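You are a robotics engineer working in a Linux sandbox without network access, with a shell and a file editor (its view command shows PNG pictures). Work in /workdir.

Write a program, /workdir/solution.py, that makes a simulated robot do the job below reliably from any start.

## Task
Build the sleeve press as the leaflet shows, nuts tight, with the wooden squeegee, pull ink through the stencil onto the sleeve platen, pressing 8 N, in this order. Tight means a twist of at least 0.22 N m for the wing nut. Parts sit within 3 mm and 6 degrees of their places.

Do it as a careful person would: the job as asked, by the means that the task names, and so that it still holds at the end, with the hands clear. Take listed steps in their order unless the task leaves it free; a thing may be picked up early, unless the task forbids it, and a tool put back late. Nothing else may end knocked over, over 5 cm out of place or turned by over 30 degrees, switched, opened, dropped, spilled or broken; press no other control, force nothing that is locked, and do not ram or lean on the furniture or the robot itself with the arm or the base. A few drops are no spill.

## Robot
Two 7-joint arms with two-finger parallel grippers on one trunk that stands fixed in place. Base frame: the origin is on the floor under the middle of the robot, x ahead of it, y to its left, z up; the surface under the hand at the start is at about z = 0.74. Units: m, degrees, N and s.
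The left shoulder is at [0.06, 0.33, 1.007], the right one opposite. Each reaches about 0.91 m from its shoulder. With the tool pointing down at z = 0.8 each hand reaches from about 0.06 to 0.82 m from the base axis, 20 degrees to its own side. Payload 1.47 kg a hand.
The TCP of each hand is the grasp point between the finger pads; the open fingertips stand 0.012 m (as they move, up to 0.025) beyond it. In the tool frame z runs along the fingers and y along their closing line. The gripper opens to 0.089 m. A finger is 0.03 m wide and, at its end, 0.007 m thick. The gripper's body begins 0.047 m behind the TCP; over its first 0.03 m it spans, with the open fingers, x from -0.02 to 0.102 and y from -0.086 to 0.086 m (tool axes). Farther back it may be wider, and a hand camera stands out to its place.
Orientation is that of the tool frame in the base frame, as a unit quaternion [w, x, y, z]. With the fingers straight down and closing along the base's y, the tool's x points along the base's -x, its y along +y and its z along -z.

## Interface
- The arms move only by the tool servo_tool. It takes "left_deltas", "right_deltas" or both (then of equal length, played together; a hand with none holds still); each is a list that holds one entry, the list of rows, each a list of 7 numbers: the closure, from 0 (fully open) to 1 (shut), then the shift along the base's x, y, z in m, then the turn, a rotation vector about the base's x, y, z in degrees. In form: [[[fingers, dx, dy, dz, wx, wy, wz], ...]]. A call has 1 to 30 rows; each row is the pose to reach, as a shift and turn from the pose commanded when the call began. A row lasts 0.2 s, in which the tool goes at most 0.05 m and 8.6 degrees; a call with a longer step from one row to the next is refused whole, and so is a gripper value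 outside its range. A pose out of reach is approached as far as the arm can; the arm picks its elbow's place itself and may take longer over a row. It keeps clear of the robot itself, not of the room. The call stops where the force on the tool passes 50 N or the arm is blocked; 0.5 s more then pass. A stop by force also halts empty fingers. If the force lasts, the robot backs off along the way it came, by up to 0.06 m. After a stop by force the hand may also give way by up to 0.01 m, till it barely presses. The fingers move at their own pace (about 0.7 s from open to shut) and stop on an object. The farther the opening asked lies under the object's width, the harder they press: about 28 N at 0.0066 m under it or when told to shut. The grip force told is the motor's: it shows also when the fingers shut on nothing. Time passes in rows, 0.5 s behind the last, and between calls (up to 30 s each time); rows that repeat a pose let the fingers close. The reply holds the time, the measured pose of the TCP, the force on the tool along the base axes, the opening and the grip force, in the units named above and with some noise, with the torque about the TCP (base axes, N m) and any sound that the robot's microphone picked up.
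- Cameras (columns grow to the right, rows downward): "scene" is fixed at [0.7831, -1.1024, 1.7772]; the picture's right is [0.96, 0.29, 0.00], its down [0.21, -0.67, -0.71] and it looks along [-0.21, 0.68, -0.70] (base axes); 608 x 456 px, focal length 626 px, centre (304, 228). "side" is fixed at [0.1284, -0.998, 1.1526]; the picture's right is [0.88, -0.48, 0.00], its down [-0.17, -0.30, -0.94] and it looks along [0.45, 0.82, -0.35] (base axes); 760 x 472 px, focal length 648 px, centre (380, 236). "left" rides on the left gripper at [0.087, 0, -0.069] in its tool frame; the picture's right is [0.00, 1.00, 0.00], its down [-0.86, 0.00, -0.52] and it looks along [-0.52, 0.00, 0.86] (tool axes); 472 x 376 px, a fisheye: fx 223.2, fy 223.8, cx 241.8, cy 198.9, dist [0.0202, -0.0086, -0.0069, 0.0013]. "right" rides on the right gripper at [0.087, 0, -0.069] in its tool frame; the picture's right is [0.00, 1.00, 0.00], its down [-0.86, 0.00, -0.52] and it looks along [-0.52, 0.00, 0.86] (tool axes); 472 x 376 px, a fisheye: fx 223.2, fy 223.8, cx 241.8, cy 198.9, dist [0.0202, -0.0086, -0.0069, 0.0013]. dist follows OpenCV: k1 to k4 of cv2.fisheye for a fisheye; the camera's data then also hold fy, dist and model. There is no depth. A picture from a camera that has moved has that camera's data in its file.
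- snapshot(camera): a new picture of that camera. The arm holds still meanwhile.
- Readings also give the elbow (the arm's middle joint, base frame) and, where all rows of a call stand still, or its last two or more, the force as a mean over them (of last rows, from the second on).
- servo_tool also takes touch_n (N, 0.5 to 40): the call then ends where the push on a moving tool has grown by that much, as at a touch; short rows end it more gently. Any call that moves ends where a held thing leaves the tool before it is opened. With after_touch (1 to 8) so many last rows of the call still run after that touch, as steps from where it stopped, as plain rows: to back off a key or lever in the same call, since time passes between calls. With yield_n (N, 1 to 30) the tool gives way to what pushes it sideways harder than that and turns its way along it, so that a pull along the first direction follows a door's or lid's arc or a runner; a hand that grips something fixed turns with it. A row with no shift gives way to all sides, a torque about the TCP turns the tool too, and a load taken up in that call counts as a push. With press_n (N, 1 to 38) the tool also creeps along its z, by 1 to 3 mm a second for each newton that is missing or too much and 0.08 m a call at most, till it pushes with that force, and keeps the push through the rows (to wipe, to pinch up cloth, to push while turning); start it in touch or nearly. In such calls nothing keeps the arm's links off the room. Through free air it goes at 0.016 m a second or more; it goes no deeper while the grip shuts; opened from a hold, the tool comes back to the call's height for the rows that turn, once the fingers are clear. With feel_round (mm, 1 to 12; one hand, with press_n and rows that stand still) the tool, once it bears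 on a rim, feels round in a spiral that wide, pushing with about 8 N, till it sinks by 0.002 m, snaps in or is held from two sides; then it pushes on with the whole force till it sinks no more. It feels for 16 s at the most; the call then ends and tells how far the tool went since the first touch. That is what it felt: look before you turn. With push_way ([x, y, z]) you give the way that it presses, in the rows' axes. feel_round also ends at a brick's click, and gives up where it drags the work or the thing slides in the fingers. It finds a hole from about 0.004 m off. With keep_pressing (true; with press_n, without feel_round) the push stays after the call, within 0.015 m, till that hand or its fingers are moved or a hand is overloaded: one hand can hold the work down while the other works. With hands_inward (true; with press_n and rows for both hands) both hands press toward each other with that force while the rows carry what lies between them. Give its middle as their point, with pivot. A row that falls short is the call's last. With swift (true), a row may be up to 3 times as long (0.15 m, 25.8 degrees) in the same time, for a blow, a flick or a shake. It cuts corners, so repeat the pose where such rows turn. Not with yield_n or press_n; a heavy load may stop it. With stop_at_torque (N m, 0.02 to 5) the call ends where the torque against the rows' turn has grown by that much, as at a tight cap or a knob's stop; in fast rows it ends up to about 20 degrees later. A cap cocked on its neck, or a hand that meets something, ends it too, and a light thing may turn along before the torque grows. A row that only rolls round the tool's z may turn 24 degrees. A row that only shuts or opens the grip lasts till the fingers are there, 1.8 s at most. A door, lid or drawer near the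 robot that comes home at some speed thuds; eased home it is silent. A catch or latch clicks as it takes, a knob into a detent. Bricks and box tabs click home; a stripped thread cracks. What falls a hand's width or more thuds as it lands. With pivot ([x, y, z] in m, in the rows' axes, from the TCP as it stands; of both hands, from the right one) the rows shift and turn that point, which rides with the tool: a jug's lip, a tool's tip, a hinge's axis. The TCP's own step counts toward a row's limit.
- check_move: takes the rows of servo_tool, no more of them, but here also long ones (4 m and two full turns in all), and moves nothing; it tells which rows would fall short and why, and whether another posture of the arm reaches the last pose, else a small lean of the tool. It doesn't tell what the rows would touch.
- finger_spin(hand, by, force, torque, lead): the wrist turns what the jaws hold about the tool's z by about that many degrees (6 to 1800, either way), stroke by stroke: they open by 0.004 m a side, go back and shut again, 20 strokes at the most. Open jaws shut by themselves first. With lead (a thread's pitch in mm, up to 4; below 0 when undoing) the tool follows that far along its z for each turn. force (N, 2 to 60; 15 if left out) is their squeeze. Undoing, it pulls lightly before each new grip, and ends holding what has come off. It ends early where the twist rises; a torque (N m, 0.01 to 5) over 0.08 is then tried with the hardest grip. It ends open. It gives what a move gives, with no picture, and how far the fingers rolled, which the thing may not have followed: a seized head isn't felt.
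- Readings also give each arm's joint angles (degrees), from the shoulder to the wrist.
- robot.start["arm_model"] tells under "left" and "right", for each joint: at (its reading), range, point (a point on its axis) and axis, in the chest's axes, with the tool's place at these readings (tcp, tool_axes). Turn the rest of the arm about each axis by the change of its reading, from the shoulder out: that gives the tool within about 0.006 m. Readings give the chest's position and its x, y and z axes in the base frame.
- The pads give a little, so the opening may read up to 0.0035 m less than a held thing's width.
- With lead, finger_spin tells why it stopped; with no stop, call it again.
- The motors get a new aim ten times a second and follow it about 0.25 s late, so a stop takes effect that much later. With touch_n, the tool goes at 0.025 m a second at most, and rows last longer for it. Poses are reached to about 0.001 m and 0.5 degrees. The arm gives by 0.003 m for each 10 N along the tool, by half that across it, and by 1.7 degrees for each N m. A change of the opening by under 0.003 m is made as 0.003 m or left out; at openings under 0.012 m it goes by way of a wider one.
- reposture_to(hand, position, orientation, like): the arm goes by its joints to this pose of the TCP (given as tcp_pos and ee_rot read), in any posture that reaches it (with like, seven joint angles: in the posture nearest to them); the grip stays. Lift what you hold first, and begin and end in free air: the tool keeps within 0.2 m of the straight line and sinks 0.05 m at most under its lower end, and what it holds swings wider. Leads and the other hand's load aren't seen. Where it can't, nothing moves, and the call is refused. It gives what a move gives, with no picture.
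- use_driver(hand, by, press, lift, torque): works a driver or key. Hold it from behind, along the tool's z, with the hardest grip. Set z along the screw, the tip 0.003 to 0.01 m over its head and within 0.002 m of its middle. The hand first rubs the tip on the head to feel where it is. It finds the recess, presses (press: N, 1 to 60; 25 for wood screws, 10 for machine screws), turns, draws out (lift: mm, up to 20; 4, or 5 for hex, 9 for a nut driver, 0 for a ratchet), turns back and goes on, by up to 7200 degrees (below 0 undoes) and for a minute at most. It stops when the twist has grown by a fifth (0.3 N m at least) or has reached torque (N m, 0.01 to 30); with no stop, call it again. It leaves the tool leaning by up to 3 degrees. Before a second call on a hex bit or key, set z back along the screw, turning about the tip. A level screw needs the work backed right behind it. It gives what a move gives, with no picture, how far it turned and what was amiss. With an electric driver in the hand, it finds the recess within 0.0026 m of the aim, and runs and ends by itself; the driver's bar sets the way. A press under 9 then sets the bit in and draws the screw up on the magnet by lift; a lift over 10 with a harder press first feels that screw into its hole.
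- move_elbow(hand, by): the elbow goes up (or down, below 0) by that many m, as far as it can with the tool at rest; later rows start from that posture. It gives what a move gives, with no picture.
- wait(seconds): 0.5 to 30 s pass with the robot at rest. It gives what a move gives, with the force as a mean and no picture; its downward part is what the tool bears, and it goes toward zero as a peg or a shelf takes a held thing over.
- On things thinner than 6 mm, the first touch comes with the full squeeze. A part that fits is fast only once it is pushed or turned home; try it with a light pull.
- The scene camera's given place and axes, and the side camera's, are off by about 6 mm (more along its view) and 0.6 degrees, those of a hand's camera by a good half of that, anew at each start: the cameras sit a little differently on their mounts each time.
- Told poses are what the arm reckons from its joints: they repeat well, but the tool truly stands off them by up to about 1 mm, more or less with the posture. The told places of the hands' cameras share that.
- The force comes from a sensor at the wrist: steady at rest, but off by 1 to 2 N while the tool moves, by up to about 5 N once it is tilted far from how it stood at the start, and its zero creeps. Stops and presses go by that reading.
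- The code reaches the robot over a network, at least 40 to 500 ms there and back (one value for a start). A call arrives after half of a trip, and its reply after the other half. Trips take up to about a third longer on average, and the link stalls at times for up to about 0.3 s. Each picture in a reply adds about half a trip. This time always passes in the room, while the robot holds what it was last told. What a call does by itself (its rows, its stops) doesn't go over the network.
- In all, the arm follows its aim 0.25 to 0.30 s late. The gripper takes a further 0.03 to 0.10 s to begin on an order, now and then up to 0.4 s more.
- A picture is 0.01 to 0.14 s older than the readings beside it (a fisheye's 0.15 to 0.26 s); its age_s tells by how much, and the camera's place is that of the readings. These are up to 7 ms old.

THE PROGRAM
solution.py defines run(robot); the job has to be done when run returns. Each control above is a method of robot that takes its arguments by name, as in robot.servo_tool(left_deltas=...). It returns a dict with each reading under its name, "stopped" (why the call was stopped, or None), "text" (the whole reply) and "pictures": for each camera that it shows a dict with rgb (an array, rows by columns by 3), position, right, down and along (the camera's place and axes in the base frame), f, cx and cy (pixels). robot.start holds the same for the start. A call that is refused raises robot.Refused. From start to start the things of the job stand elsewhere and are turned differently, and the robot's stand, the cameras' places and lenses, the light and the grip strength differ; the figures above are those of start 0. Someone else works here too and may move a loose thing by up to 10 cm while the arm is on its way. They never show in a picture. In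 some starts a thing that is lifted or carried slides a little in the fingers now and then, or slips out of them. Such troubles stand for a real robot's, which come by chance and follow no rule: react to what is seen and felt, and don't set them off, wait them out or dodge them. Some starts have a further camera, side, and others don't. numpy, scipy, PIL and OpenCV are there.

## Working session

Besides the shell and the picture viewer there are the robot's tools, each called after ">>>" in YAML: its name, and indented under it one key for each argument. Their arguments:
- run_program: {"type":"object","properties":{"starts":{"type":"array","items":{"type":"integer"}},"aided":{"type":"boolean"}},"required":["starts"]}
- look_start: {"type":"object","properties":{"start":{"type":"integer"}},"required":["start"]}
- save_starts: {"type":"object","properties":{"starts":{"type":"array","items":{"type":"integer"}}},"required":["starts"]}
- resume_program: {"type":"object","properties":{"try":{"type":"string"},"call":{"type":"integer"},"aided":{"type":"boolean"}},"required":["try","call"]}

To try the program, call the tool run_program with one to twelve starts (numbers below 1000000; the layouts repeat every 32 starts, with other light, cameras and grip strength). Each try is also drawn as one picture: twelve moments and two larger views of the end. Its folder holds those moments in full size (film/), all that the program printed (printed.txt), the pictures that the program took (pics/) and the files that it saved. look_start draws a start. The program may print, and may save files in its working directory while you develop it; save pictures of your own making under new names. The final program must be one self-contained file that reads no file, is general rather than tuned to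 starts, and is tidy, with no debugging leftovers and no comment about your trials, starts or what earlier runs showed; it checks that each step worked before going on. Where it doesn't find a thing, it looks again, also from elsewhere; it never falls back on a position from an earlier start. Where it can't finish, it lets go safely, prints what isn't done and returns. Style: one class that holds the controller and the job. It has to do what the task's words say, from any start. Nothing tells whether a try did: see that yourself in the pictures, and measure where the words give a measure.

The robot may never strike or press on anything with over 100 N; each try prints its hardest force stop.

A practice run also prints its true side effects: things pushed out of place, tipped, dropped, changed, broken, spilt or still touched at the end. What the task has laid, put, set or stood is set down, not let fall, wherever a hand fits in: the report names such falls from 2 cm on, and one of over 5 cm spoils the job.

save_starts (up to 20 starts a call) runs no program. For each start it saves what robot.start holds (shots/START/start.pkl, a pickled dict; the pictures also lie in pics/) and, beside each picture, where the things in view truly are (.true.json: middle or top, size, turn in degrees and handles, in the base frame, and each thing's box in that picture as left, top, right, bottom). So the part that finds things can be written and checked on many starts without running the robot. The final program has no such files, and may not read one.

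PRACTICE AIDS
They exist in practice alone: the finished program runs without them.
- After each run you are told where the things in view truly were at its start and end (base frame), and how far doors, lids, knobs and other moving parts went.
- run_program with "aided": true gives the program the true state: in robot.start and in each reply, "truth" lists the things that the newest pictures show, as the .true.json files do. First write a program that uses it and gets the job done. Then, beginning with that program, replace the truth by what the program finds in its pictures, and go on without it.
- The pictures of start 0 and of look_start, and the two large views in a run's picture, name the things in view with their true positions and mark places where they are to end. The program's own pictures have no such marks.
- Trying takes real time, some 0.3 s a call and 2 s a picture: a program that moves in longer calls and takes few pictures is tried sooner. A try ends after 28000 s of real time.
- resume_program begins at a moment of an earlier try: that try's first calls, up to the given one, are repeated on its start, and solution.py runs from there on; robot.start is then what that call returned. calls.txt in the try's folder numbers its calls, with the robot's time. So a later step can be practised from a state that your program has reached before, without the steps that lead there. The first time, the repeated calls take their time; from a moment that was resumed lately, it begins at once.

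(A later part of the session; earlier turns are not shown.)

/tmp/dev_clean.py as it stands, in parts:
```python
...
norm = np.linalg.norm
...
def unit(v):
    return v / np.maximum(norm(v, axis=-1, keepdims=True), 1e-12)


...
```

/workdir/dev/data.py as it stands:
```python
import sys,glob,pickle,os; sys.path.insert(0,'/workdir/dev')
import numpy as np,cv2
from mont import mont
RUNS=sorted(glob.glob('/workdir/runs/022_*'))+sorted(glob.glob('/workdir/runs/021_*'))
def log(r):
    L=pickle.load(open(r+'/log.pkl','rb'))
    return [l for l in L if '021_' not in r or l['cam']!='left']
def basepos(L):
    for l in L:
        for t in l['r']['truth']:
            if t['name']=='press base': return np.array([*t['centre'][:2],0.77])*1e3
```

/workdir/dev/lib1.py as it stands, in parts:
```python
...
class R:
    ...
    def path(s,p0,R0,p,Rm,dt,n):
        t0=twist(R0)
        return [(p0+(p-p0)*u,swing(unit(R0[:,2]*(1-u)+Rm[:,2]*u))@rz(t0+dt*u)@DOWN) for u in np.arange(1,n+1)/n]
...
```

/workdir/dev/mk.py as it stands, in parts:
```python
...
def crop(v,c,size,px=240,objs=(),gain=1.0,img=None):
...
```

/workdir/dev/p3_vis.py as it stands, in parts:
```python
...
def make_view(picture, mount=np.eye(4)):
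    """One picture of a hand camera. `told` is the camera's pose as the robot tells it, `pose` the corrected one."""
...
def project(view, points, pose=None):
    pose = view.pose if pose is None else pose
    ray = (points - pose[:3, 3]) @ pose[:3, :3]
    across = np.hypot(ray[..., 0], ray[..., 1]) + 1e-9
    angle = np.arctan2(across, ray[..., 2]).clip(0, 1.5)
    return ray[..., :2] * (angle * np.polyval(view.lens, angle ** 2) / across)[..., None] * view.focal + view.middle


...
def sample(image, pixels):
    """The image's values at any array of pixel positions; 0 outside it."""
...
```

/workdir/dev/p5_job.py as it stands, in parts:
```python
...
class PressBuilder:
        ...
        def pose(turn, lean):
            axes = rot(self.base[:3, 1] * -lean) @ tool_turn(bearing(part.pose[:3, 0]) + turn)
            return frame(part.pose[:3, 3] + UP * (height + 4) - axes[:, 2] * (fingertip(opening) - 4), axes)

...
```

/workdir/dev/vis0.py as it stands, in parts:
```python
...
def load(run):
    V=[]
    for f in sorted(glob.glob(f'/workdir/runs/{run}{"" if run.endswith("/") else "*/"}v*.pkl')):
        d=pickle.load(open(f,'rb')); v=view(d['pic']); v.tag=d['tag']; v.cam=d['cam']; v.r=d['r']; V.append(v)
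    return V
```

>>> run_program:
  starts: [748,749,750,751,752,753,754,755,756,757,758,759]
  aided: false

```text
start 748: the program ran to its end; ended at 1777 s after 954 calls; force stops 0; side effects: none; picture: runs/050_start748/film.png
truly, at the start (base frame, m): rail spacer middle [0.466, -0.464, 0.761], turned 90.0 degrees; rail washer middle [0.581, -0.405, 0.762], turned -90.0 degrees; rail spacer middle [0.431, -0.4, 0.761], turned 157.0 degrees; rail washer middle [0.581, -0.461, 0.762], turned -90.0 degrees; register rail middle [0.646, -0.345, 0.762], turned -90.0 degrees; platen riser middle [0.521, -0.337, 0.761], turned -90.0 degrees; sleeve platen middle [0.521, -0.248, 0.758], turned -90.0 degrees; sleeve screen middle [0.565, 0.315, 0.769], turned -90.0 degrees; wing nut middle [0.498, -0.378, 0.76], turned 10.0 degrees; screen pad middle [0.357, 0.097, 0.767], turned 18.0 degrees; wing nut middle [0.371, -0.408, 0.76], turned -157.0 degrees; screen pad middle [0.46, 0.178, 0.767], turned 68.0 degrees; register fork middle [0.377, 0.306, 0.76], turned -96.0 degrees; wooden squeegee middle [0.371, 0.387, 0.789], turned -16.0 degrees; press base middle [0.521, -0.04, 0.783], turned -90.0 degrees; press board middle [0.521, -0.04, 0.755], turned -90.0 degrees
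truly, at the end (base frame, m): rail spacer middle [0.626, 0.065, 0.779], turned -33.0 degrees; rail washer middle [0.625, -0.145, 0.801], turned -91.0 degrees; rail spacer middle [0.625, -0.145, 0.779], turned 168.0 degrees; rail washer middle [0.626, 0.064, 0.801], turned 146.0 degrees; register rail middle [0.625, -0.04, 0.798], turned -90.0 degrees; platen riser middle [0.516, -0.04, 0.779], turned -90.0 degrees; sleeve platen middle [0.517, -0.04, 0.793], turned -90.0 degrees; sleeve screen middle [0.526, -0.04, 0.809], turned -90.0 degrees; wing nut middle [0.625, -0.145, 0.813], turned 161.0 degrees; screen pad middle [0.411, -0.095, 0.792], turned 168.0 degrees; wing nut middle [0.626, 0.065, 0.813], turned 153.0 degrees; screen pad middle [0.412, 0.015, 0.792], turned -116.0 degrees; register fork middle [0.625, -0.04, 0.811], turned -91.0 degrees; wooden squeegee middle [0.392, 0.38, 0.789], turned -16.0 degrees
wing nut tightened with 0.42 N m
wing nut tightened with 0.41 N m
fitting a screen: stopped in row 6 (left hand): the held thing left the tool; the commanded pose is now the measured one
fitting a screen: stopped in row 6 (left hand): the held thing left the tool; the commanded pose is now the measured one
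stroke pulled with 7.8 N; 100% of the print shows
Done.

start 749: the program ran to its end; ended at 1586 s after 857 calls; force stops 0; side effects: none; picture: runs/050_start749/film.png
truly, at the start (base frame, m): rail spacer middle [0.41, -0.036, 0.761], turned 5.0 degrees; rail washer middle [0.631, -0.255, 0.762], turned -90.0 degrees; rail spacer middle [0.761, -0.278, 0.749], turned 104.0 degrees; rail washer middle [0.631, -0.311, 0.762], turned -90.0 degrees; register rail middle [0.696, -0.195, 0.762], turned -90.0 degrees; platen riser middle [0.571, -0.187, 0.761], turned -90.0 degrees; sleeve platen middle [0.571, -0.098, 0.758], turned -90.0 degrees; sleeve screen middle [0.615, 0.465, 0.769], turned -90.0 degrees; wing nut middle [0.525, -0.234, 0.76], turned -18.0 degrees; screen pad middle [0.56, 0.317, 0.767], turned -146.0 degrees; wing nut middle [0.528, -0.297, 0.76], turned 59.0 degrees; screen pad middle [0.464, 0.32, 0.767], turned -23.0 degrees; register fork middle [0.385, 0.544, 0.751], turned 87.0 degrees; wooden squeegee middle [0.611, 0.32, 0.789], turned -90.0 degrees; press base middle [0.571, 0.11, 0.783], turned -90.0 degrees; press board middle [0.571, 0.11, 0.755], turned -90.0 degrees
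truly, at the end (base frame, m): rail spacer middle [0.676, 0.214, 0.779], turned -1.0 degrees; rail washer middle [0.676, 0.006, 0.801], turned -91.0 degrees; rail spacer middle [0.676, 0.006, 0.779], turned 33.0 degrees; rail washer middle [0.676, 0.216, 0.802], turned -62.0 degrees; register rail middle [0.676, 0.111, 0.798], turned -90.0 degrees; platen riser middle [0.567, 0.111, 0.779], turned -90.0 degrees; sleeve platen middle [0.566, 0.111, 0.793], turned -90.0 degrees; sleeve screen middle [0.576, 0.11, 0.809], turned -90.0 degrees; wing nut middle [0.676, 0.215, 0.813], turned 154.0 degrees; screen pad middle [0.462, 0.055, 0.792], turned -115.0 degrees; wing nut middle [0.675, 0.005, 0.813], turned -76.0 degrees; screen pad middle [0.462, 0.165, 0.792], turned 104.0 degrees; register fork middle [0.676, 0.111, 0.812], turned 90.0 degrees; wooden squeegee middle [0.612, 0.32, 0.789], turned -91.0 degrees; red t-shirt middle [0.61, -0.587, 0.766], its own corners (two of the hem, then the upper outer ends) [[0.603, -0.605, 0.741], [0.661, -0.571, 0.741], [0.697, -0.549, 0.745], [0.537, -0.653, 0.741]], the middle of its top edge [0.725, -0.586, 0.741], 24% lying open
wing nut tightened with 0.41 N m
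wing nut tightened with 0.41 N m
stroke pulled with 7.4 N; 99% of the print shows
Done.

start 750: the program ran to its end; ended at 1608 s after 925 calls; force stops 0; side effects: none; picture: runs/050_start750/film.png
truly, at the start (base frame, m): rail spacer middle [0.587, -0.268, 0.761], turned 126.0 degrees; rail washer middle [0.631, -0.255, 0.762], turned -90.0 degrees; rail spacer middle [0.455, -0.205, 0.761], turned -179.0 degrees; rail washer middle [0.631, -0.311, 0.762], turned -90.0 degrees; register rail middle [0.696, -0.195, 0.762], turned -90.0 degrees; platen riser middle [0.512, -0.208, 0.761], turned -10.0 degrees; sleeve platen middle [0.571, -0.098, 0.758], turned -90.0 degrees; sleeve screen middle [0.615, 0.465, 0.769], turned -90.0 degrees; wing nut middle [0.441, -0.318, 0.76], turned 28.0 degrees; screen pad middle [0.463, 0.477, 0.767], turned 117.0 degrees; wing nut middle [0.397, -0.189, 0.75], turned 3.0 degrees; screen pad middle [0.515, 0.307, 0.767], turned 145.0 degrees; register fork middle [0.461, 0.412, 0.76], turned -127.0 degrees; wooden squeegee middle [0.611, 0.32, 0.789], turned -90.0 degrees; press base middle [0.571, 0.11, 0.783], turned -90.0 degrees; press board middle [0.571, 0.11, 0.755], turned -90.0 degrees
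truly, at the end (base frame, m): rail spacer middle [0.676, 0.215, 0.779], turned 130.0 degrees; rail washer middle [0.675, 0.006, 0.801], turned -86.0 degrees; rail spacer middle [0.676, 0.005, 0.779], turned -178.0 degrees; rail washer middle [0.675, 0.215, 0.801], turned -55.0 degrees; register rail middle [0.676, 0.111, 0.798], turned -90.0 degrees; platen riser middle [0.566, 0.111, 0.779], turned -90.0 degrees; sleeve platen middle [0.567, 0.111, 0.793], turned -90.0 degrees; sleeve screen middle [0.575, 0.11, 0.809], turned -90.0 degrees; wing nut middle [0.676, 0.005, 0.813], turned -72.0 degrees; screen pad middle [0.462, 0.165, 0.792], turned 89.0 degrees; wing nut middle [0.676, 0.215, 0.813], turned 66.0 degrees; screen pad middle [0.462, 0.055, 0.792], turned 77.0 degrees; register fork middle [0.676, 0.111, 0.811], turned 89.0 degrees; wooden squeegee middle [0.612, 0.321, 0.789], turned -90.0 degrees; red t-shirt middle [0.61, -0.587, 0.766], its own corners (two of the hem, then the upper outer ends) [[0.603, -0.605, 0.741], [0.661, -0.571, 0.741], [0.697, -0.549, 0.745], [0.537, -0.653, 0.741]], the middle of its top edge [0.725, -0.586, 0.741], 24% lying open
wing nut tightened with 0.49 N m
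wing nut tightened with 0.42 N m
fitting a platen: something is in the way of the fingers
stroke pulled with 8.0 N; 98% of the print shows
Done.

start 751: the program ran to its end; ended at 1577 s after 899 calls; force stops 0; side effects: none; picture: runs/050_start751/film.png
truly, at the start (base frame, m): rail spacer middle [0.361, -0.171, 0.761], turned -114.0 degrees; rail washer middle [0.581, -0.305, 0.762], turned -90.0 degrees; rail spacer middle [0.415, -0.295, 0.761], turned 95.0 degrees; rail washer middle [0.581, -0.361, 0.762], turned -90.0 degrees; register rail middle [0.74, -0.234, 0.759], turned -172.0 degrees; platen riser middle [0.499, -0.355, 0.761], turned -149.0 degrees; sleeve platen middle [0.521, -0.148, 0.758], turned -90.0 degrees; sleeve screen middle [0.565, 0.415, 0.769], turned -90.0 degrees; wing nut middle [0.617, -0.374, 0.76], turned 90.0 degrees; screen pad middle [0.343, 0.182, 0.762], turned -164.0 degrees; wing nut middle [0.654, -0.306, 0.76], turned 121.0 degrees; screen pad middle [0.358, 0.492, 0.767], turned -52.0 degrees; register fork middle [0.391, 0.447, 0.76], turned -171.0 degrees; wooden squeegee middle [0.561, 0.27, 0.789], turned -90.0 degrees; press base middle [0.521, 0.06, 0.783], turned -90.0 degrees; press board middle [0.521, 0.06, 0.755], turned -90.0 degrees
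truly, at the end (base frame, m): rail spacer middle [0.625, -0.044, 0.779], turned -107.0 degrees; rail washer middle [0.625, -0.044, 0.802], turned -91.0 degrees; rail spacer middle [0.624, 0.166, 0.779], turned -150.0 degrees; rail washer middle [0.625, 0.166, 0.801], turned -61.0 degrees; register rail middle [0.625, 0.06, 0.798], turned -90.0 degrees; platen riser middle [0.516, 0.06, 0.779], turned -90.0 degrees; sleeve platen middle [0.515, 0.061, 0.793], turned -90.0 degrees; sleeve screen middle [0.524, 0.061, 0.809], turned -90.0 degrees; wing nut middle [0.625, 0.166, 0.813], turned 164.0 degrees; screen pad middle [0.411, 0.005, 0.792], turned 110.0 degrees; wing nut middle [0.625, -0.044, 0.813], turned -118.0 degrees; screen pad middle [0.411, 0.115, 0.792], turned 92.0 degrees; register fork middle [0.625, 0.06, 0.812], turned -90.0 degrees; wooden squeegee middle [0.562, 0.27, 0.789], turned -90.0 degrees; red t-shirt middle [0.56, -0.637, 0.766], its own corners (two of the hem, then the upper outer ends) [[0.553, -0.655, 0.741], [0.611, -0.621, 0.741], [0.647, -0.599, 0.745], [0.487, -0.703, 0.741]], the middle of its top edge [0.675, -0.636, 0.741], 24% lying open
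wing nut tightened with 0.45 N m
fitting a nut: stopped in row 7 (right hand): the held thing left the tool; the commanded pose is now the measured one
wing nut tightened with 0.42 N m
stroke pulled with 8.8 N; 100% of the print shows
Done.

start 752: the program ran to its end; ended at 1912 s after 1010 calls; force stops 0; side effects: none; picture: runs/050_start752/film.png
truly, at the start (base frame, m): rail spacer middle [0.472, -0.088, 0.761], turned -100.0 degrees; rail washer middle [0.581, -0.255, 0.762], turned -90.0 degrees; rail spacer middle [0.579, -0.195, 0.761], turned 58.0 degrees; rail washer middle [0.581, -0.311, 0.762], turned -90.0 degrees; register rail middle [0.646, -0.195, 0.762], turned -90.0 degrees; platen riser middle [0.503, -0.258, 0.761], turned 150.0 degrees; sleeve platen middle [0.347, 0.131, 0.755], turned 0.0 degrees; sleeve screen middle [0.565, 0.465, 0.769], turned -90.0 degrees; wing nut middle [0.361, -0.121, 0.76], turned -24.0 degrees; screen pad middle [0.408, 0.553, 0.767], turned 15.0 degrees; wing nut middle [0.421, -0.315, 0.76], turned -19.0 degrees; screen pad middle [0.356, 0.384, 0.767], turned -53.0 degrees; register fork middle [0.365, 0.453, 0.76], turned 20.0 degrees; wooden squeegee middle [0.484, 0.332, 0.789], turned -20.0 degrees; press base middle [0.521, 0.11, 0.783], turned -90.0 degrees; press board middle [0.521, 0.11, 0.755], turned -90.0 degrees
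truly, at the end (base frame, m): rail spacer middle [0.625, 0.005, 0.779], turned -105.0 degrees; rail washer middle [0.625, 0.006, 0.802], turned -89.0 degrees; rail washer middle [0.625, 0.215, 0.801], turned -67.0 degrees; register rail middle [0.625, 0.11, 0.798], turned -90.0 degrees; platen riser middle [0.516, 0.111, 0.779], turned 90.0 degrees; sleeve platen middle [0.516, 0.111, 0.793], turned 90.0 degrees; sleeve screen middle [0.525, 0.11, 0.809], turned -90.0 degrees; wing nut middle [0.625, 0.005, 0.813], turned -127.0 degrees; screen pad middle [0.411, 0.165, 0.792], turned 128.0 degrees; wing nut middle [0.625, 0.215, 0.813], turned -177.0 degrees; screen pad middle [0.411, 0.055, 0.792], turned 78.0 degrees; register fork middle [0.625, 0.11, 0.812], turned 90.0 degrees; wooden squeegee middle [0.485, 0.332, 0.789], turned -21.0 degrees; red t-shirt middle [0.56, -0.587, 0.766], its own corners (two of the hem, then the upper outer ends) [[0.552, -0.605, 0.741], [0.611, -0.571, 0.741], [0.647, -0.549, 0.745], [0.487, -0.653, 0.741]], the middle of its top edge [0.675, -0.587, 0.741], 24% lying open
wing nut tightened with 0.67 N m
fitting a nut: stopped in row 30 (right hand): the held thing left the tool; the commanded pose is now the measured one
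fitting a nut: something is in the way of the fingers
fitting a nut: the grip missed
fitting a nut: the grip missed
wing nut tightened with 0.53 N m
fitting a platen: something is in the way of the fingers
stroke pulled with 8.3 N; 98% of the print shows
Done.

start 753: the program ran to its end; ended at 1584 s after 933 calls; force stops 0; side effects: none; picture: runs/050_start753/film.png
truly, at the start (base frame, m): rail spacer middle [0.528, -0.431, 0.761], turned -115.0 degrees; rail washer middle [0.681, -0.455, 0.762], turned -90.0 degrees; rail spacer middle [0.476, -0.45, 0.761], turned 6.0 degrees; rail washer middle [0.681, -0.511, 0.762], turned -90.0 degrees; register rail middle [0.746, -0.395, 0.762], turned -90.0 degrees; platen riser middle [0.621, -0.387, 0.761], turned -90.0 degrees; sleeve platen middle [0.621, -0.298, 0.758], turned -90.0 degrees; sleeve screen middle [0.665, 0.265, 0.769], turned -90.0 degrees; wing nut middle [0.555, -0.507, 0.76], turned 156.0 degrees; screen pad middle [0.516, 0.158, 0.767], turned -63.0 degrees; wing nut middle [0.452, -0.521, 0.752], turned 69.0 degrees; screen pad middle [0.578, 0.139, 0.767], turned 41.0 degrees; register fork middle [0.472, 0.248, 0.76], turned -123.0 degrees; wooden squeegee middle [0.64, 0.079, 0.789], turned -2.0 degrees; press base middle [0.621, -0.09, 0.783], turned -90.0 degrees; press board middle [0.621, -0.09, 0.755], turned -90.0 degrees
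truly, at the end (base frame, m): rail spacer middle [0.726, -0.195, 0.779], turned -113.0 degrees; rail washer middle [0.726, -0.194, 0.802], turned -91.0 degrees; rail washer middle [0.727, 0.015, 0.801], turned -58.0 degrees; register rail middle [0.727, -0.09, 0.798], turned 90.0 degrees; platen riser middle [0.616, -0.091, 0.779], turned -90.0 degrees; sleeve platen middle [0.617, -0.09, 0.793], turned -90.0 degrees; sleeve screen middle [0.627, -0.091, 0.809], turned -90.0 degrees; wing nut middle [0.726, -0.195, 0.813], turned -121.0 degrees; screen pad middle [0.512, -0.035, 0.792], turned 99.0 degrees; wing nut middle [0.726, 0.015, 0.813], turned 5.0 degrees; screen pad middle [0.512, -0.145, 0.792], turned 91.0 degrees; register fork middle [0.727, -0.09, 0.812], turned 90.0 degrees; wooden squeegee middle [0.641, 0.079, 0.789], turned -1.0 degrees
wing nut tightened with 0.41 N m
fitting a nut: stopped in row 7 (right hand): the held thing left the tool; the commanded pose is now the measured one
wing nut tightened with 0.65 N m
fitting a screen: stopped in row 4 (left hand): the held thing left the tool; the commanded pose is now the measured one
stroke pulled with 8.1 N; 97% of the print shows
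Done.

start 754: the program ran to its end; ended at 1395 s after 880 calls; force stops 0; side effects: none; picture: runs/050_start754/film.png
truly, at the start (base frame, m): rail spacer middle [0.284, -0.29, 0.761], turned 168.0 degrees; rail washer middle [0.481, -0.305, 0.762], turned -90.0 degrees; rail spacer middle [0.258, 0.036, 0.761], turned 75.0 degrees; rail washer middle [0.481, -0.361, 0.762], turned -90.0 degrees; register rail middle [0.546, -0.245, 0.762], turned -90.0 degrees; platen riser middle [0.334, -0.397, 0.759], turned -103.0 degrees; sleeve platen middle [0.388, -0.195, 0.758], turned -22.0 degrees; sleeve screen middle [0.465, 0.415, 0.769], turned -90.0 degrees; wing nut middle [0.285, -0.239, 0.76], turned 66.0 degrees; screen pad middle [0.405, 0.308, 0.767], turned -55.0 degrees; wing nut middle [0.366, -0.319, 0.76], turned 99.0 degrees; screen pad middle [0.3, 0.387, 0.767], turned -123.0 degrees; register fork middle [0.23, 0.189, 0.751], turned 75.0 degrees; wooden squeegee middle [0.357, 0.263, 0.789], turned 98.0 degrees; press base middle [0.421, 0.06, 0.783], turned -90.0 degrees; press board middle [0.421, 0.06, 0.755], turned -90.0 degrees
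truly, at the end (base frame, m): rail spacer middle [0.525, 0.163, 0.779], turned -174.0 degrees; rail washer middle [0.526, -0.047, 0.802], turned -89.0 degrees; rail spacer middle [0.526, -0.046, 0.779], turned 55.0 degrees; rail washer middle [0.525, 0.163, 0.802], turned -113.0 degrees; register rail middle [0.525, 0.058, 0.798], turned -90.0 degrees; platen riser middle [0.417, 0.059, 0.779], turned -90.0 degrees; sleeve platen middle [0.417, 0.059, 0.793], turned -90.0 degrees; sleeve screen middle [0.425, 0.058, 0.809], turned -90.0 degrees; wing nut middle [0.525, -0.046, 0.813], turned 63.0 degrees; screen pad middle [0.311, 0.004, 0.792], turned 56.0 degrees; wing nut middle [0.525, 0.164, 0.813], turned 53.0 degrees; screen pad middle [0.311, 0.114, 0.792], turned 105.0 degrees; register fork middle [0.525, 0.058, 0.812], turned 89.0 degrees; wooden squeegee middle [0.357, 0.264, 0.789], turned 99.0 degrees; red t-shirt middle [0.46, -0.637, 0.766], its own corners (two of the hem, then the upper outer ends) [[0.453, -0.655, 0.741], [0.511, -0.621, 0.741], [0.547, -0.599, 0.745], [0.387, -0.703, 0.741]], the middle of its top edge [0.575, -0.636, 0.741], 24% lying open
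wing nut tightened with 0.42 N m
wing nut tightened with 0.44 N m
fitting a platen: stopped in row 3 (right hand): the held thing left the tool; the commanded pose is now the measured one
stroke pulled with 7.4 N; 92% of the print shows
Done.

start 755: the program ran to its end; ended at 1571 s after 972 calls; force stops 0; side effects: none; picture: runs/050_start755/film.png
truly, at the start (base frame, m): rail spacer middle [0.538, -0.307, 0.761], turned -86.0 degrees; rail washer middle [0.681, -0.355, 0.762], turned -90.0 degrees; rail spacer middle [0.485, -0.356, 0.761], turned 146.0 degrees; rail washer middle [0.681, -0.411, 0.762], turned -90.0 degrees; register rail middle [0.845, -0.292, 0.759], turned 160.0 degrees; platen riser middle [0.621, -0.287, 0.761], turned -90.0 degrees; sleeve platen middle [0.5, -0.198, 0.758], turned 90.0 degrees; sleeve screen middle [0.665, 0.365, 0.769], turned -90.0 degrees; wing nut middle [0.451, -0.429, 0.75], turned 57.0 degrees; screen pad middle [0.509, 0.373, 0.767], turned -69.0 degrees; wing nut middle [0.579, -0.452, 0.749], turned -31.0 degrees; screen pad middle [0.455, 0.407, 0.767], turned 176.0 degrees; register fork middle [0.58, 0.216, 0.76], turned -73.0 degrees; wooden squeegee middle [0.661, 0.22, 0.789], turned -90.0 degrees; press base middle [0.621, 0.01, 0.783], turned -90.0 degrees; press board middle [0.621, 0.01, 0.755], turned -90.0 degrees
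truly, at the end (base frame, m): rail spacer middle [0.725, -0.096, 0.779], turned -90.0 degrees; rail washer middle [0.725, -0.096, 0.802], turned -91.0 degrees; rail spacer middle [0.725, 0.114, 0.779], turned 176.0 degrees; rail washer middle [0.725, 0.114, 0.801], turned 29.0 degrees; register rail middle [0.725, 0.009, 0.798], turned -90.0 degrees; platen riser middle [0.617, 0.009, 0.779], turned -90.0 degrees; sleeve platen middle [0.615, 0.009, 0.793], turned 90.0 degrees; sleeve screen middle [0.625, 0.01, 0.809], turned -90.0 degrees; wing nut middle [0.725, -0.096, 0.813], turned -115.0 degrees; screen pad middle [0.511, -0.045, 0.792], turned -83.0 degrees; wing nut middle [0.725, 0.114, 0.813], turned 160.0 degrees; screen pad middle [0.511, 0.065, 0.792], turned 110.0 degrees; register fork middle [0.725, 0.009, 0.812], turned 90.0 degrees; wooden squeegee middle [0.661, 0.22, 0.789], turned -90.0 degrees
fitting a nut: it is not where it was
fitting a nut: there is no room for the fingers
fitting a nut: there is no room for the fingers
wing nut tightened with 0.45 N m
fitting a nut: there is no room for the fingers
wing nut tightened with 0.48 N m
stroke pulled with 7.6 N; 100% of the print shows
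Done.

start 756: the program ran to its end; ended at 1709 s after 871 calls; force stops 0; side effects: none; picture: runs/050_start756/film.png
truly, at the start (base frame, m): rail spacer middle [0.524, -0.381, 0.761], turned 165.0 degrees; rail washer middle [0.531, -0.455, 0.762], turned -90.0 degrees; rail spacer middle [0.316, -0.41, 0.761], turned -78.0 degrees; rail washer middle [0.531, -0.511, 0.762], turned -90.0 degrees; register rail middle [0.596, -0.395, 0.762], turned -90.0 degrees; platen riser middle [0.385, -0.492, 0.761], turned 7.0 degrees; sleeve platen middle [0.471, -0.298, 0.758], turned -90.0 degrees; sleeve screen middle [0.515, 0.265, 0.769], turned -90.0 degrees; wing nut middle [0.387, -0.396, 0.76], turned -91.0 degrees; screen pad middle [0.342, 0.184, 0.767], turned -4.0 degrees; wing nut middle [0.313, -0.533, 0.76], turned 158.0 degrees; screen pad middle [0.399, 0.138, 0.767], turned 80.0 degrees; register fork middle [0.32, 0.338, 0.76], turned -66.0 degrees; wooden squeegee middle [0.511, 0.12, 0.789], turned -90.0 degrees; press base middle [0.471, -0.09, 0.783], turned -90.0 degrees; press board middle [0.471, -0.09, 0.755], turned -90.0 degrees
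truly, at the end (base frame, m): rail spacer middle [0.576, -0.195, 0.779], turned 161.0 degrees; rail washer middle [0.575, -0.194, 0.802], turned -91.0 degrees; rail spacer middle [0.575, 0.015, 0.779], turned -86.0 degrees; rail washer middle [0.576, 0.016, 0.802], turned -90.0 degrees; register rail middle [0.576, -0.09, 0.798], turned -90.0 degrees; platen riser middle [0.467, -0.089, 0.779], turned 90.0 degrees; sleeve platen middle [0.466, -0.089, 0.793], turned -90.0 degrees; sleeve screen middle [0.476, -0.09, 0.809], turned -90.0 degrees; wing nut middle [0.575, -0.195, 0.813], turned 172.0 degrees; screen pad middle [0.361, -0.145, 0.792], turned -131.0 degrees; wing nut middle [0.575, 0.015, 0.813], turned -129.0 degrees; screen pad middle [0.361, -0.035, 0.792], turned -116.0 degrees; register fork middle [0.576, -0.09, 0.812], turned 90.0 degrees; wooden squeegee middle [0.512, 0.119, 0.789], turned -91.0 degrees
wing nut tightened with 0.56 N m
wing nut tightened with 0.50 N m
stroke pulled with 8.3 N; 100% of the print shows
Done.

start 757: the program ran to its end; ended at 1587 s after 931 calls; force stops 0; side effects: none; picture: runs/050_start757/film.png
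truly, at the start (base frame, m): rail spacer middle [0.597, -0.248, 0.761], turned -141.0 degrees; rail washer middle [0.631, -0.305, 0.762], turned -90.0 degrees; rail spacer middle [0.409, -0.019, 0.761], turned -76.0 degrees; rail washer middle [0.631, -0.361, 0.762], turned -90.0 degrees; register rail middle [0.696, -0.245, 0.762], turned -90.0 degrees; platen riser middle [0.52, -0.359, 0.761], turned -83.0 degrees; sleeve platen middle [0.571, -0.148, 0.758], turned -90.0 degrees; sleeve screen middle [0.615, 0.415, 0.769], turned -90.0 degrees; wing nut middle [0.413, -0.366, 0.758], turned 45.0 degrees; screen pad middle [0.493, 0.249, 0.767], turned -83.0 degrees; wing nut middle [0.539, -0.302, 0.76], turned -161.0 degrees; screen pad middle [0.518, 0.304, 0.767], turned -171.0 degrees; register fork middle [0.435, 0.45, 0.76], turned 160.0 degrees; wooden squeegee middle [0.562, 0.245, 0.789], turned 41.0 degrees; press base middle [0.571, 0.06, 0.783], turned -90.0 degrees; press board middle [0.571, 0.06, 0.755], turned -90.0 degrees
truly, at the end (base frame, m): rail spacer middle [0.675, -0.045, 0.779], turned -144.0 degrees; rail washer middle [0.676, -0.044, 0.802], turned -88.0 degrees; rail spacer middle [0.675, 0.165, 0.779], turned -70.0 degrees; rail washer middle [0.675, 0.165, 0.801], turned -49.0 degrees; register rail middle [0.674, 0.059, 0.798], turned -90.0 degrees; platen riser middle [0.567, 0.061, 0.779], turned -90.0 degrees; sleeve platen middle [0.565, 0.06, 0.793], turned -90.0 degrees; sleeve screen middle [0.574, 0.061, 0.809], turned -90.0 degrees; wing nut middle [0.675, 0.165, 0.813], turned 166.0 degrees; screen pad middle [0.461, 0.115, 0.792], turned -64.0 degrees; wing nut middle [0.675, -0.045, 0.813], turned -118.0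 degrees; screen pad middle [0.461, 0.005, 0.792], turned 93.0 degrees; register fork middle [0.674, 0.059, 0.812], turned 90.0 degrees; wooden squeegee middle [0.561, 0.245, 0.789], turned 41.0 degrees
wing nut tightened with 0.46 N m
wing nut tightened with 0.43 N m
fitting a pad: there is no room for the fingers
fitting a pad: it is not where it was
stroke pulled with 7.8 N; 99% of the print shows
Done.

start 758: the program ran to its end; ended at 1925 s after 907 calls; force stops 0; side effects: none; picture: runs/050_start758/film.png
truly, at the start (base frame, m): rail spacer middle [0.388, -0.261, 0.749], turned -90.0 degrees; rail washer middle [0.631, -0.355, 0.762], turned -90.0 degrees; rail spacer middle [0.581, -0.369, 0.761], turned 65.0 degrees; rail washer middle [0.631, -0.411, 0.762], turned -90.0 degrees; register rail middle [0.761, -0.266, 0.761], turned 4.0 degrees; platen riser middle [0.396, -0.35, 0.758], turned -166.0 degrees; sleeve platen middle [0.583, -0.225, 0.758], turned 174.0 degrees; sleeve screen middle [0.615, 0.365, 0.769], turned -90.0 degrees; wing nut middle [0.512, -0.208, 0.76], turned -179.0 degrees; screen pad middle [0.427, 0.395, 0.767], turned -2.0 degrees; wing nut middle [0.511, -0.281, 0.76], turned -145.0 degrees; screen pad middle [0.377, 0.29, 0.761], turned 162.0 degrees; register fork middle [0.451, 0.326, 0.76], turned -21.0 degrees; wooden squeegee middle [0.611, 0.22, 0.789], turned -90.0 degrees; press base middle [0.571, 0.01, 0.783], turned -90.0 degrees; press board middle [0.571, 0.01, 0.755], turned -90.0 degrees
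truly, at the end (base frame, m): rail spacer middle [0.676, 0.115, 0.779], turned 141.0 degrees; rail washer middle [0.677, -0.094, 0.802], turned -90.0 degrees; rail spacer middle [0.677, -0.094, 0.779], turned 73.0 degrees; rail washer middle [0.676, 0.115, 0.801], turned 28.0 degrees; register rail middle [0.677, 0.01, 0.798], turned 90.0 degrees; platen riser middle [0.568, 0.009, 0.779], turned -90.0 degrees; sleeve platen middle [0.568, 0.01, 0.793], turned 90.0 degrees; sleeve screen middle [0.575, 0.009, 0.809], turned -90.0 degrees; wing nut middle [0.676, -0.095, 0.813], turned 38.0 degrees; screen pad middle [0.462, 0.065, 0.792], turned 98.0 degrees; wing nut middle [0.676, 0.115, 0.813], turned 160.0 degrees; screen pad middle [0.462, -0.045, 0.792], turned 167.0 degrees; register fork middle [0.677, 0.01, 0.812], turned 90.0 degrees; wooden squeegee middle [0.611, 0.221, 0.789], turned -89.0 degrees
wing nut tightened with 0.45 N m
wing nut tightened with 0.51 N m
stroke pulled with 7.7 N; 100% of the print shows
Done.

start 759: the program ran to its end; ended at 1684 s after 1001 calls; force stops 0; side effects: none; picture: runs/050_start759/film.png
truly, at the start (base frame, m): rail spacer middle [0.382, -0.129, 0.749], turned 87.0 degrees; rail washer middle [0.631, -0.305, 0.762], turned -90.0 degrees; rail spacer middle [0.435, -0.305, 0.761], turned 166.0 degrees; rail washer middle [0.631, -0.361, 0.762], turned -90.0 degrees; register rail middle [0.786, -0.256, 0.759], turned -2.0 degrees; platen riser middle [0.571, -0.237, 0.761], turned -90.0 degrees; sleeve platen middle [0.571, -0.148, 0.758], turned -90.0 degrees; sleeve screen middle [0.615, 0.415, 0.769], turned -90.0 degrees; wing nut middle [0.528, -0.384, 0.76], turned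 0.0 degrees; screen pad middle [0.464, 0.417, 0.767], turned -63.0 degrees; wing nut middle [0.45, -0.397, 0.749], turned -139.0 degrees; screen pad middle [0.409, 0.344, 0.767], turned 97.0 degrees; register fork middle [0.568, 0.276, 0.76], turned -111.0 degrees; wooden squeegee middle [0.44, 0.507, 0.789], turned -21.0 degrees; press base middle [0.571, 0.06, 0.783], turned -90.0 degrees; press board middle [0.571, 0.06, 0.755], turned -90.0 degrees
truly, at the end (base frame, m): rail spacer middle [0.675, 0.165, 0.779], turned -85.0 degrees; rail washer middle [0.677, -0.045, 0.802], turned -90.0 degrees; rail spacer middle [0.676, -0.045, 0.779], turned 165.0 degrees; rail washer middle [0.676, 0.164, 0.802], turned -57.0 degrees; register rail middle [0.676, 0.06, 0.798], turned 90.0 degrees; platen riser middle [0.567, 0.06, 0.779], turned -89.0 degrees; sleeve platen middle [0.567, 0.059, 0.793], turned -90.0 degrees; sleeve screen middle [0.576, 0.06, 0.809], turned -90.0 degrees; wing nut middle [0.676, -0.045, 0.813], turned -119.0 degrees; screen pad middle [0.462, 0.115, 0.792], turned -68.0 degrees; wing nut middle [0.676, 0.165, 0.813], turned -115.0 degrees; screen pad middle [0.462, 0.005, 0.792], turned 93.0 degrees; register fork middle [0.676, 0.06, 0.812], turned -90.0 degrees; wooden squeegee middle [0.441, 0.482, 0.789], turned -20.0 degrees
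wing nut tightened with 0.49 N m
wing nut tightened with 0.42 N m
fitting a platen: something is in the way of the fingers
fitting a platen: it does not go down
stroke pulled with 7.8 N; 100% of the print shows
Done.
```

```bash
cd /workdir; cmp solution.py dev/final_050.txt && echo "solution = final_050"; cd dev; cat t82.py; python t82.py 050; ls ../runs/050_start752/film; grep -h -i -E "fall|fell|dropp|side effect" ../runs/050_start7*/printed.txt | head
```

```text
solution = final_050
from mk import *
import json,sys
ims=[]
for d in sorted(glob.glob('/workdir/runs/'+sys.argv[1]+'_*')):
    F=sorted([f for f in glob.glob(d+'/pics/*.png') if not os.path.basename(f).startswith('000')],key=lambda f:int(os.path.basename(f).split('_')[0]))
    if 'Done.' not in open(d+'/printed.txt').read(): continue
    f=F[-1]; p=json.load(open(f[:-3]+'json')); p['rgb']=cv2.imread(f)[...,::-1].copy(); v=make_view(p)
    g=json.load(open(F[-2][:-3]+'json')); c=(np.array(p['position'])+np.array(g['position']))*500
    grid=plane_grid(np.array([c[0],c[1],800.]),300,0.5); im=sample(v.image,project(v,grid)); r=(im[...,0]/(im[...,1]+8)>1.5)
    ys,xs=np.nonzero(cv2.morphologyEx(np.uint8(r),cv2.MORPH_OPEN,np.ones((9,9))))
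    x=int((xs.min()+xs.max())/2); y=int(np.median(ys))
    im=cv2.getRectSubPix(np.uint8(im.clip(0,255)),(150,110),(x,y)); im=cv2.resize(im[...,::-1],None,fx=2.2,fy=2.2,interpolation=cv2.INTER_CUBIC)
    cv2.putText(im,d[-3:]+' '+[l for l in open(d+'/printed.txt') if 'stroke' in l][-1].replace('stroke pulled with ','')[:11],(4,18),0,0.55,(255,255,255),1); ims.append(im)
while len(ims)%4: ims.append(ims[0]*0)
cv2.imwrite('/workdir/view/a.png',np.vstack([np.hstack(ims[i:i+4]) for i in range(0,len(ims),4)]))
00_0s.png
01_48s.png
02_96s.png
03_177s.png
04_281s.png
05_438s.png
06_670s.png
07_882s.png
08_1094s.png
09_1282s.png
10_1579s.png
11_1912s.png
```

View /workdir/view/a.png

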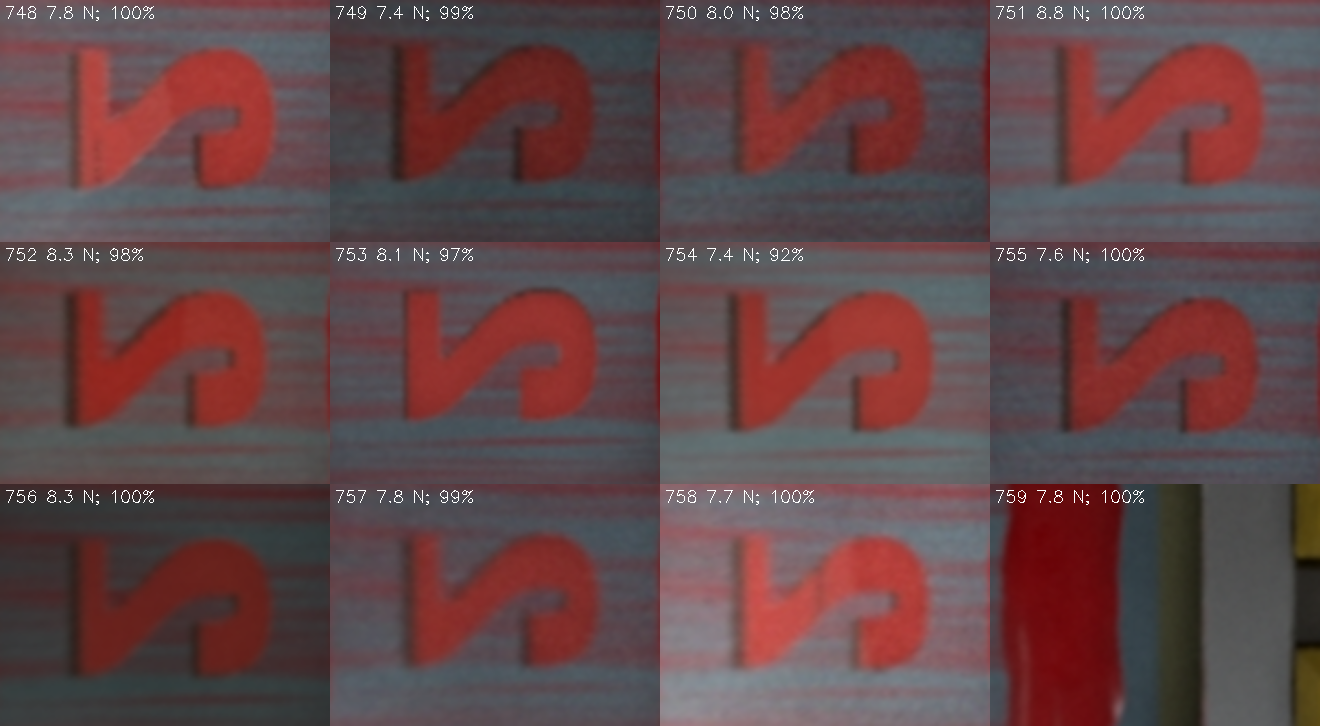

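```bash
cd /workdir/dev; cat > t85.py <<'E'
from mk import *
import json
def views(d):
    F=sorted([f for f in glob.glob(d+'/pics/*.png') if not os.path.basename(f).startswith('000')],key=lambda f:int(os.path.basename(f).split('_')[0]))
    for f in F:
        p=json.load(open(f[:-3]+'json')); p['rgb']=cv2.imread(f)[...,::-1].copy(); yield os.path.basename(f),make_view(p)
rows=[]
V=list(views('/workdir/runs/050_start759')); rows.append([crop(v,np.array([566.,60,800]),130,320) for _,v in V[-2:]]+[np.zeros((320,320,3),'uint8')]*2)
for s,c in ((752,(625,215,779)),(753,(726,15,779))):
    c=np.array(c,float); V=list(views(f'/workdir/runs/050_start{s}')); row=[]
    late=[(n,v) for n,v in V[len(V)//2:] if sample(v.usable,project(v,c[None]))[0]>0.9 and norm(v.pose[:3,3]-c)<420]
    late.sort(key=lambda nv:unit(nv[1].pose[:3,3]-c)[2]+0.5*abs(unit(nv[1].pose[:3,3]-c)[1])*(nv[1].pose[1,3]<c[1]))
    for n,v in late[:4]:
        im=crop(v,c+[0,0,10],130,320,gain=1.5); cv2.putText(im,f'{s} {n}',(4,18),0,0.55,(255,255,255),1); row.append(im)
    rows.append(row)
cv2.imwrite('/workdir/view/a.png',np.vstack([np.hstack(r) for r in rows]))
E
python t85.py
```

```text
(no output)
```

View /workdir/view/a.png

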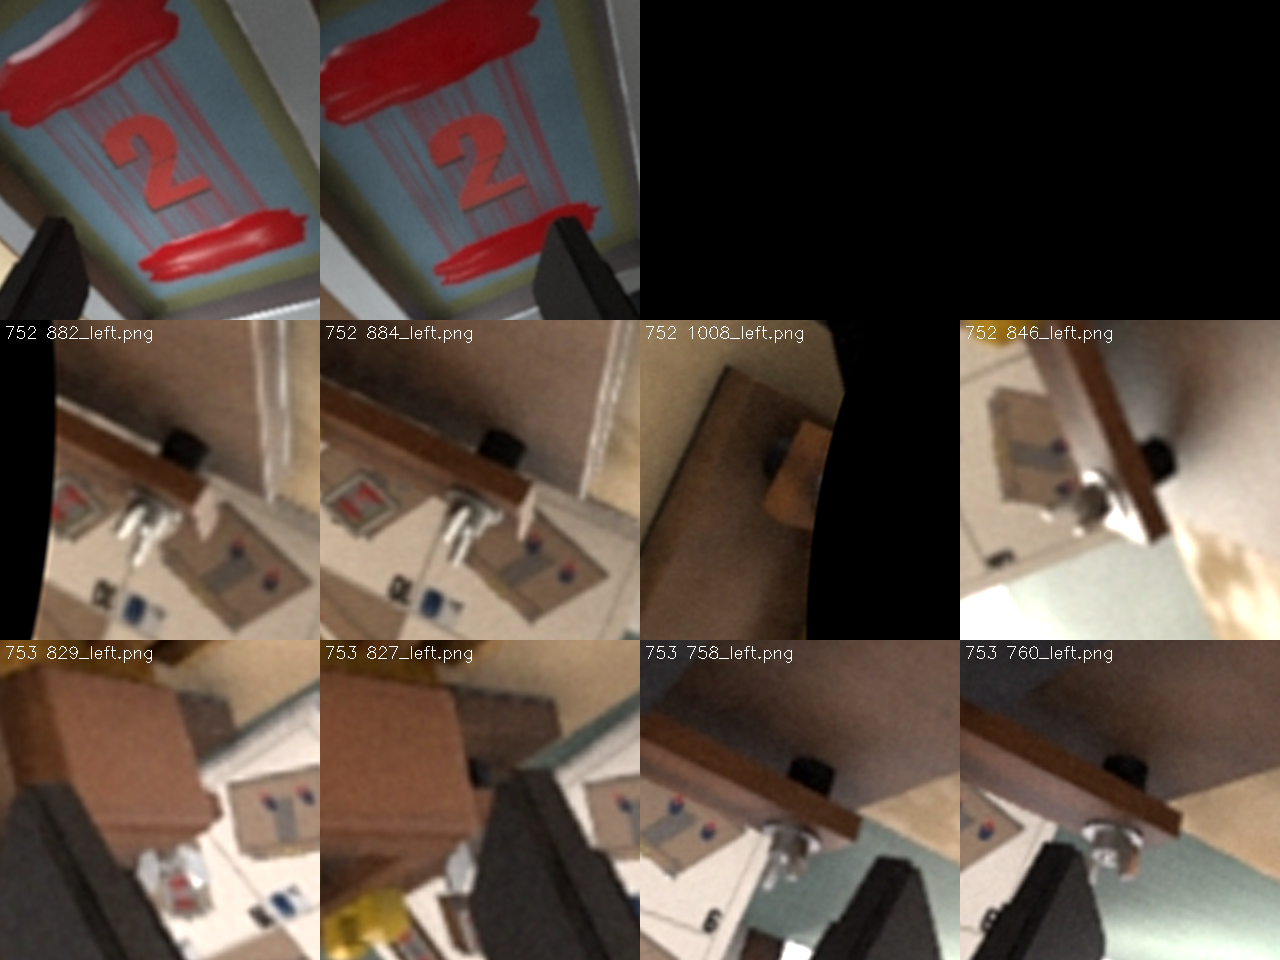

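```bash
cd /workdir; cmp solution.py dev/final_050.txt && echo ok
```

```text
ok
```

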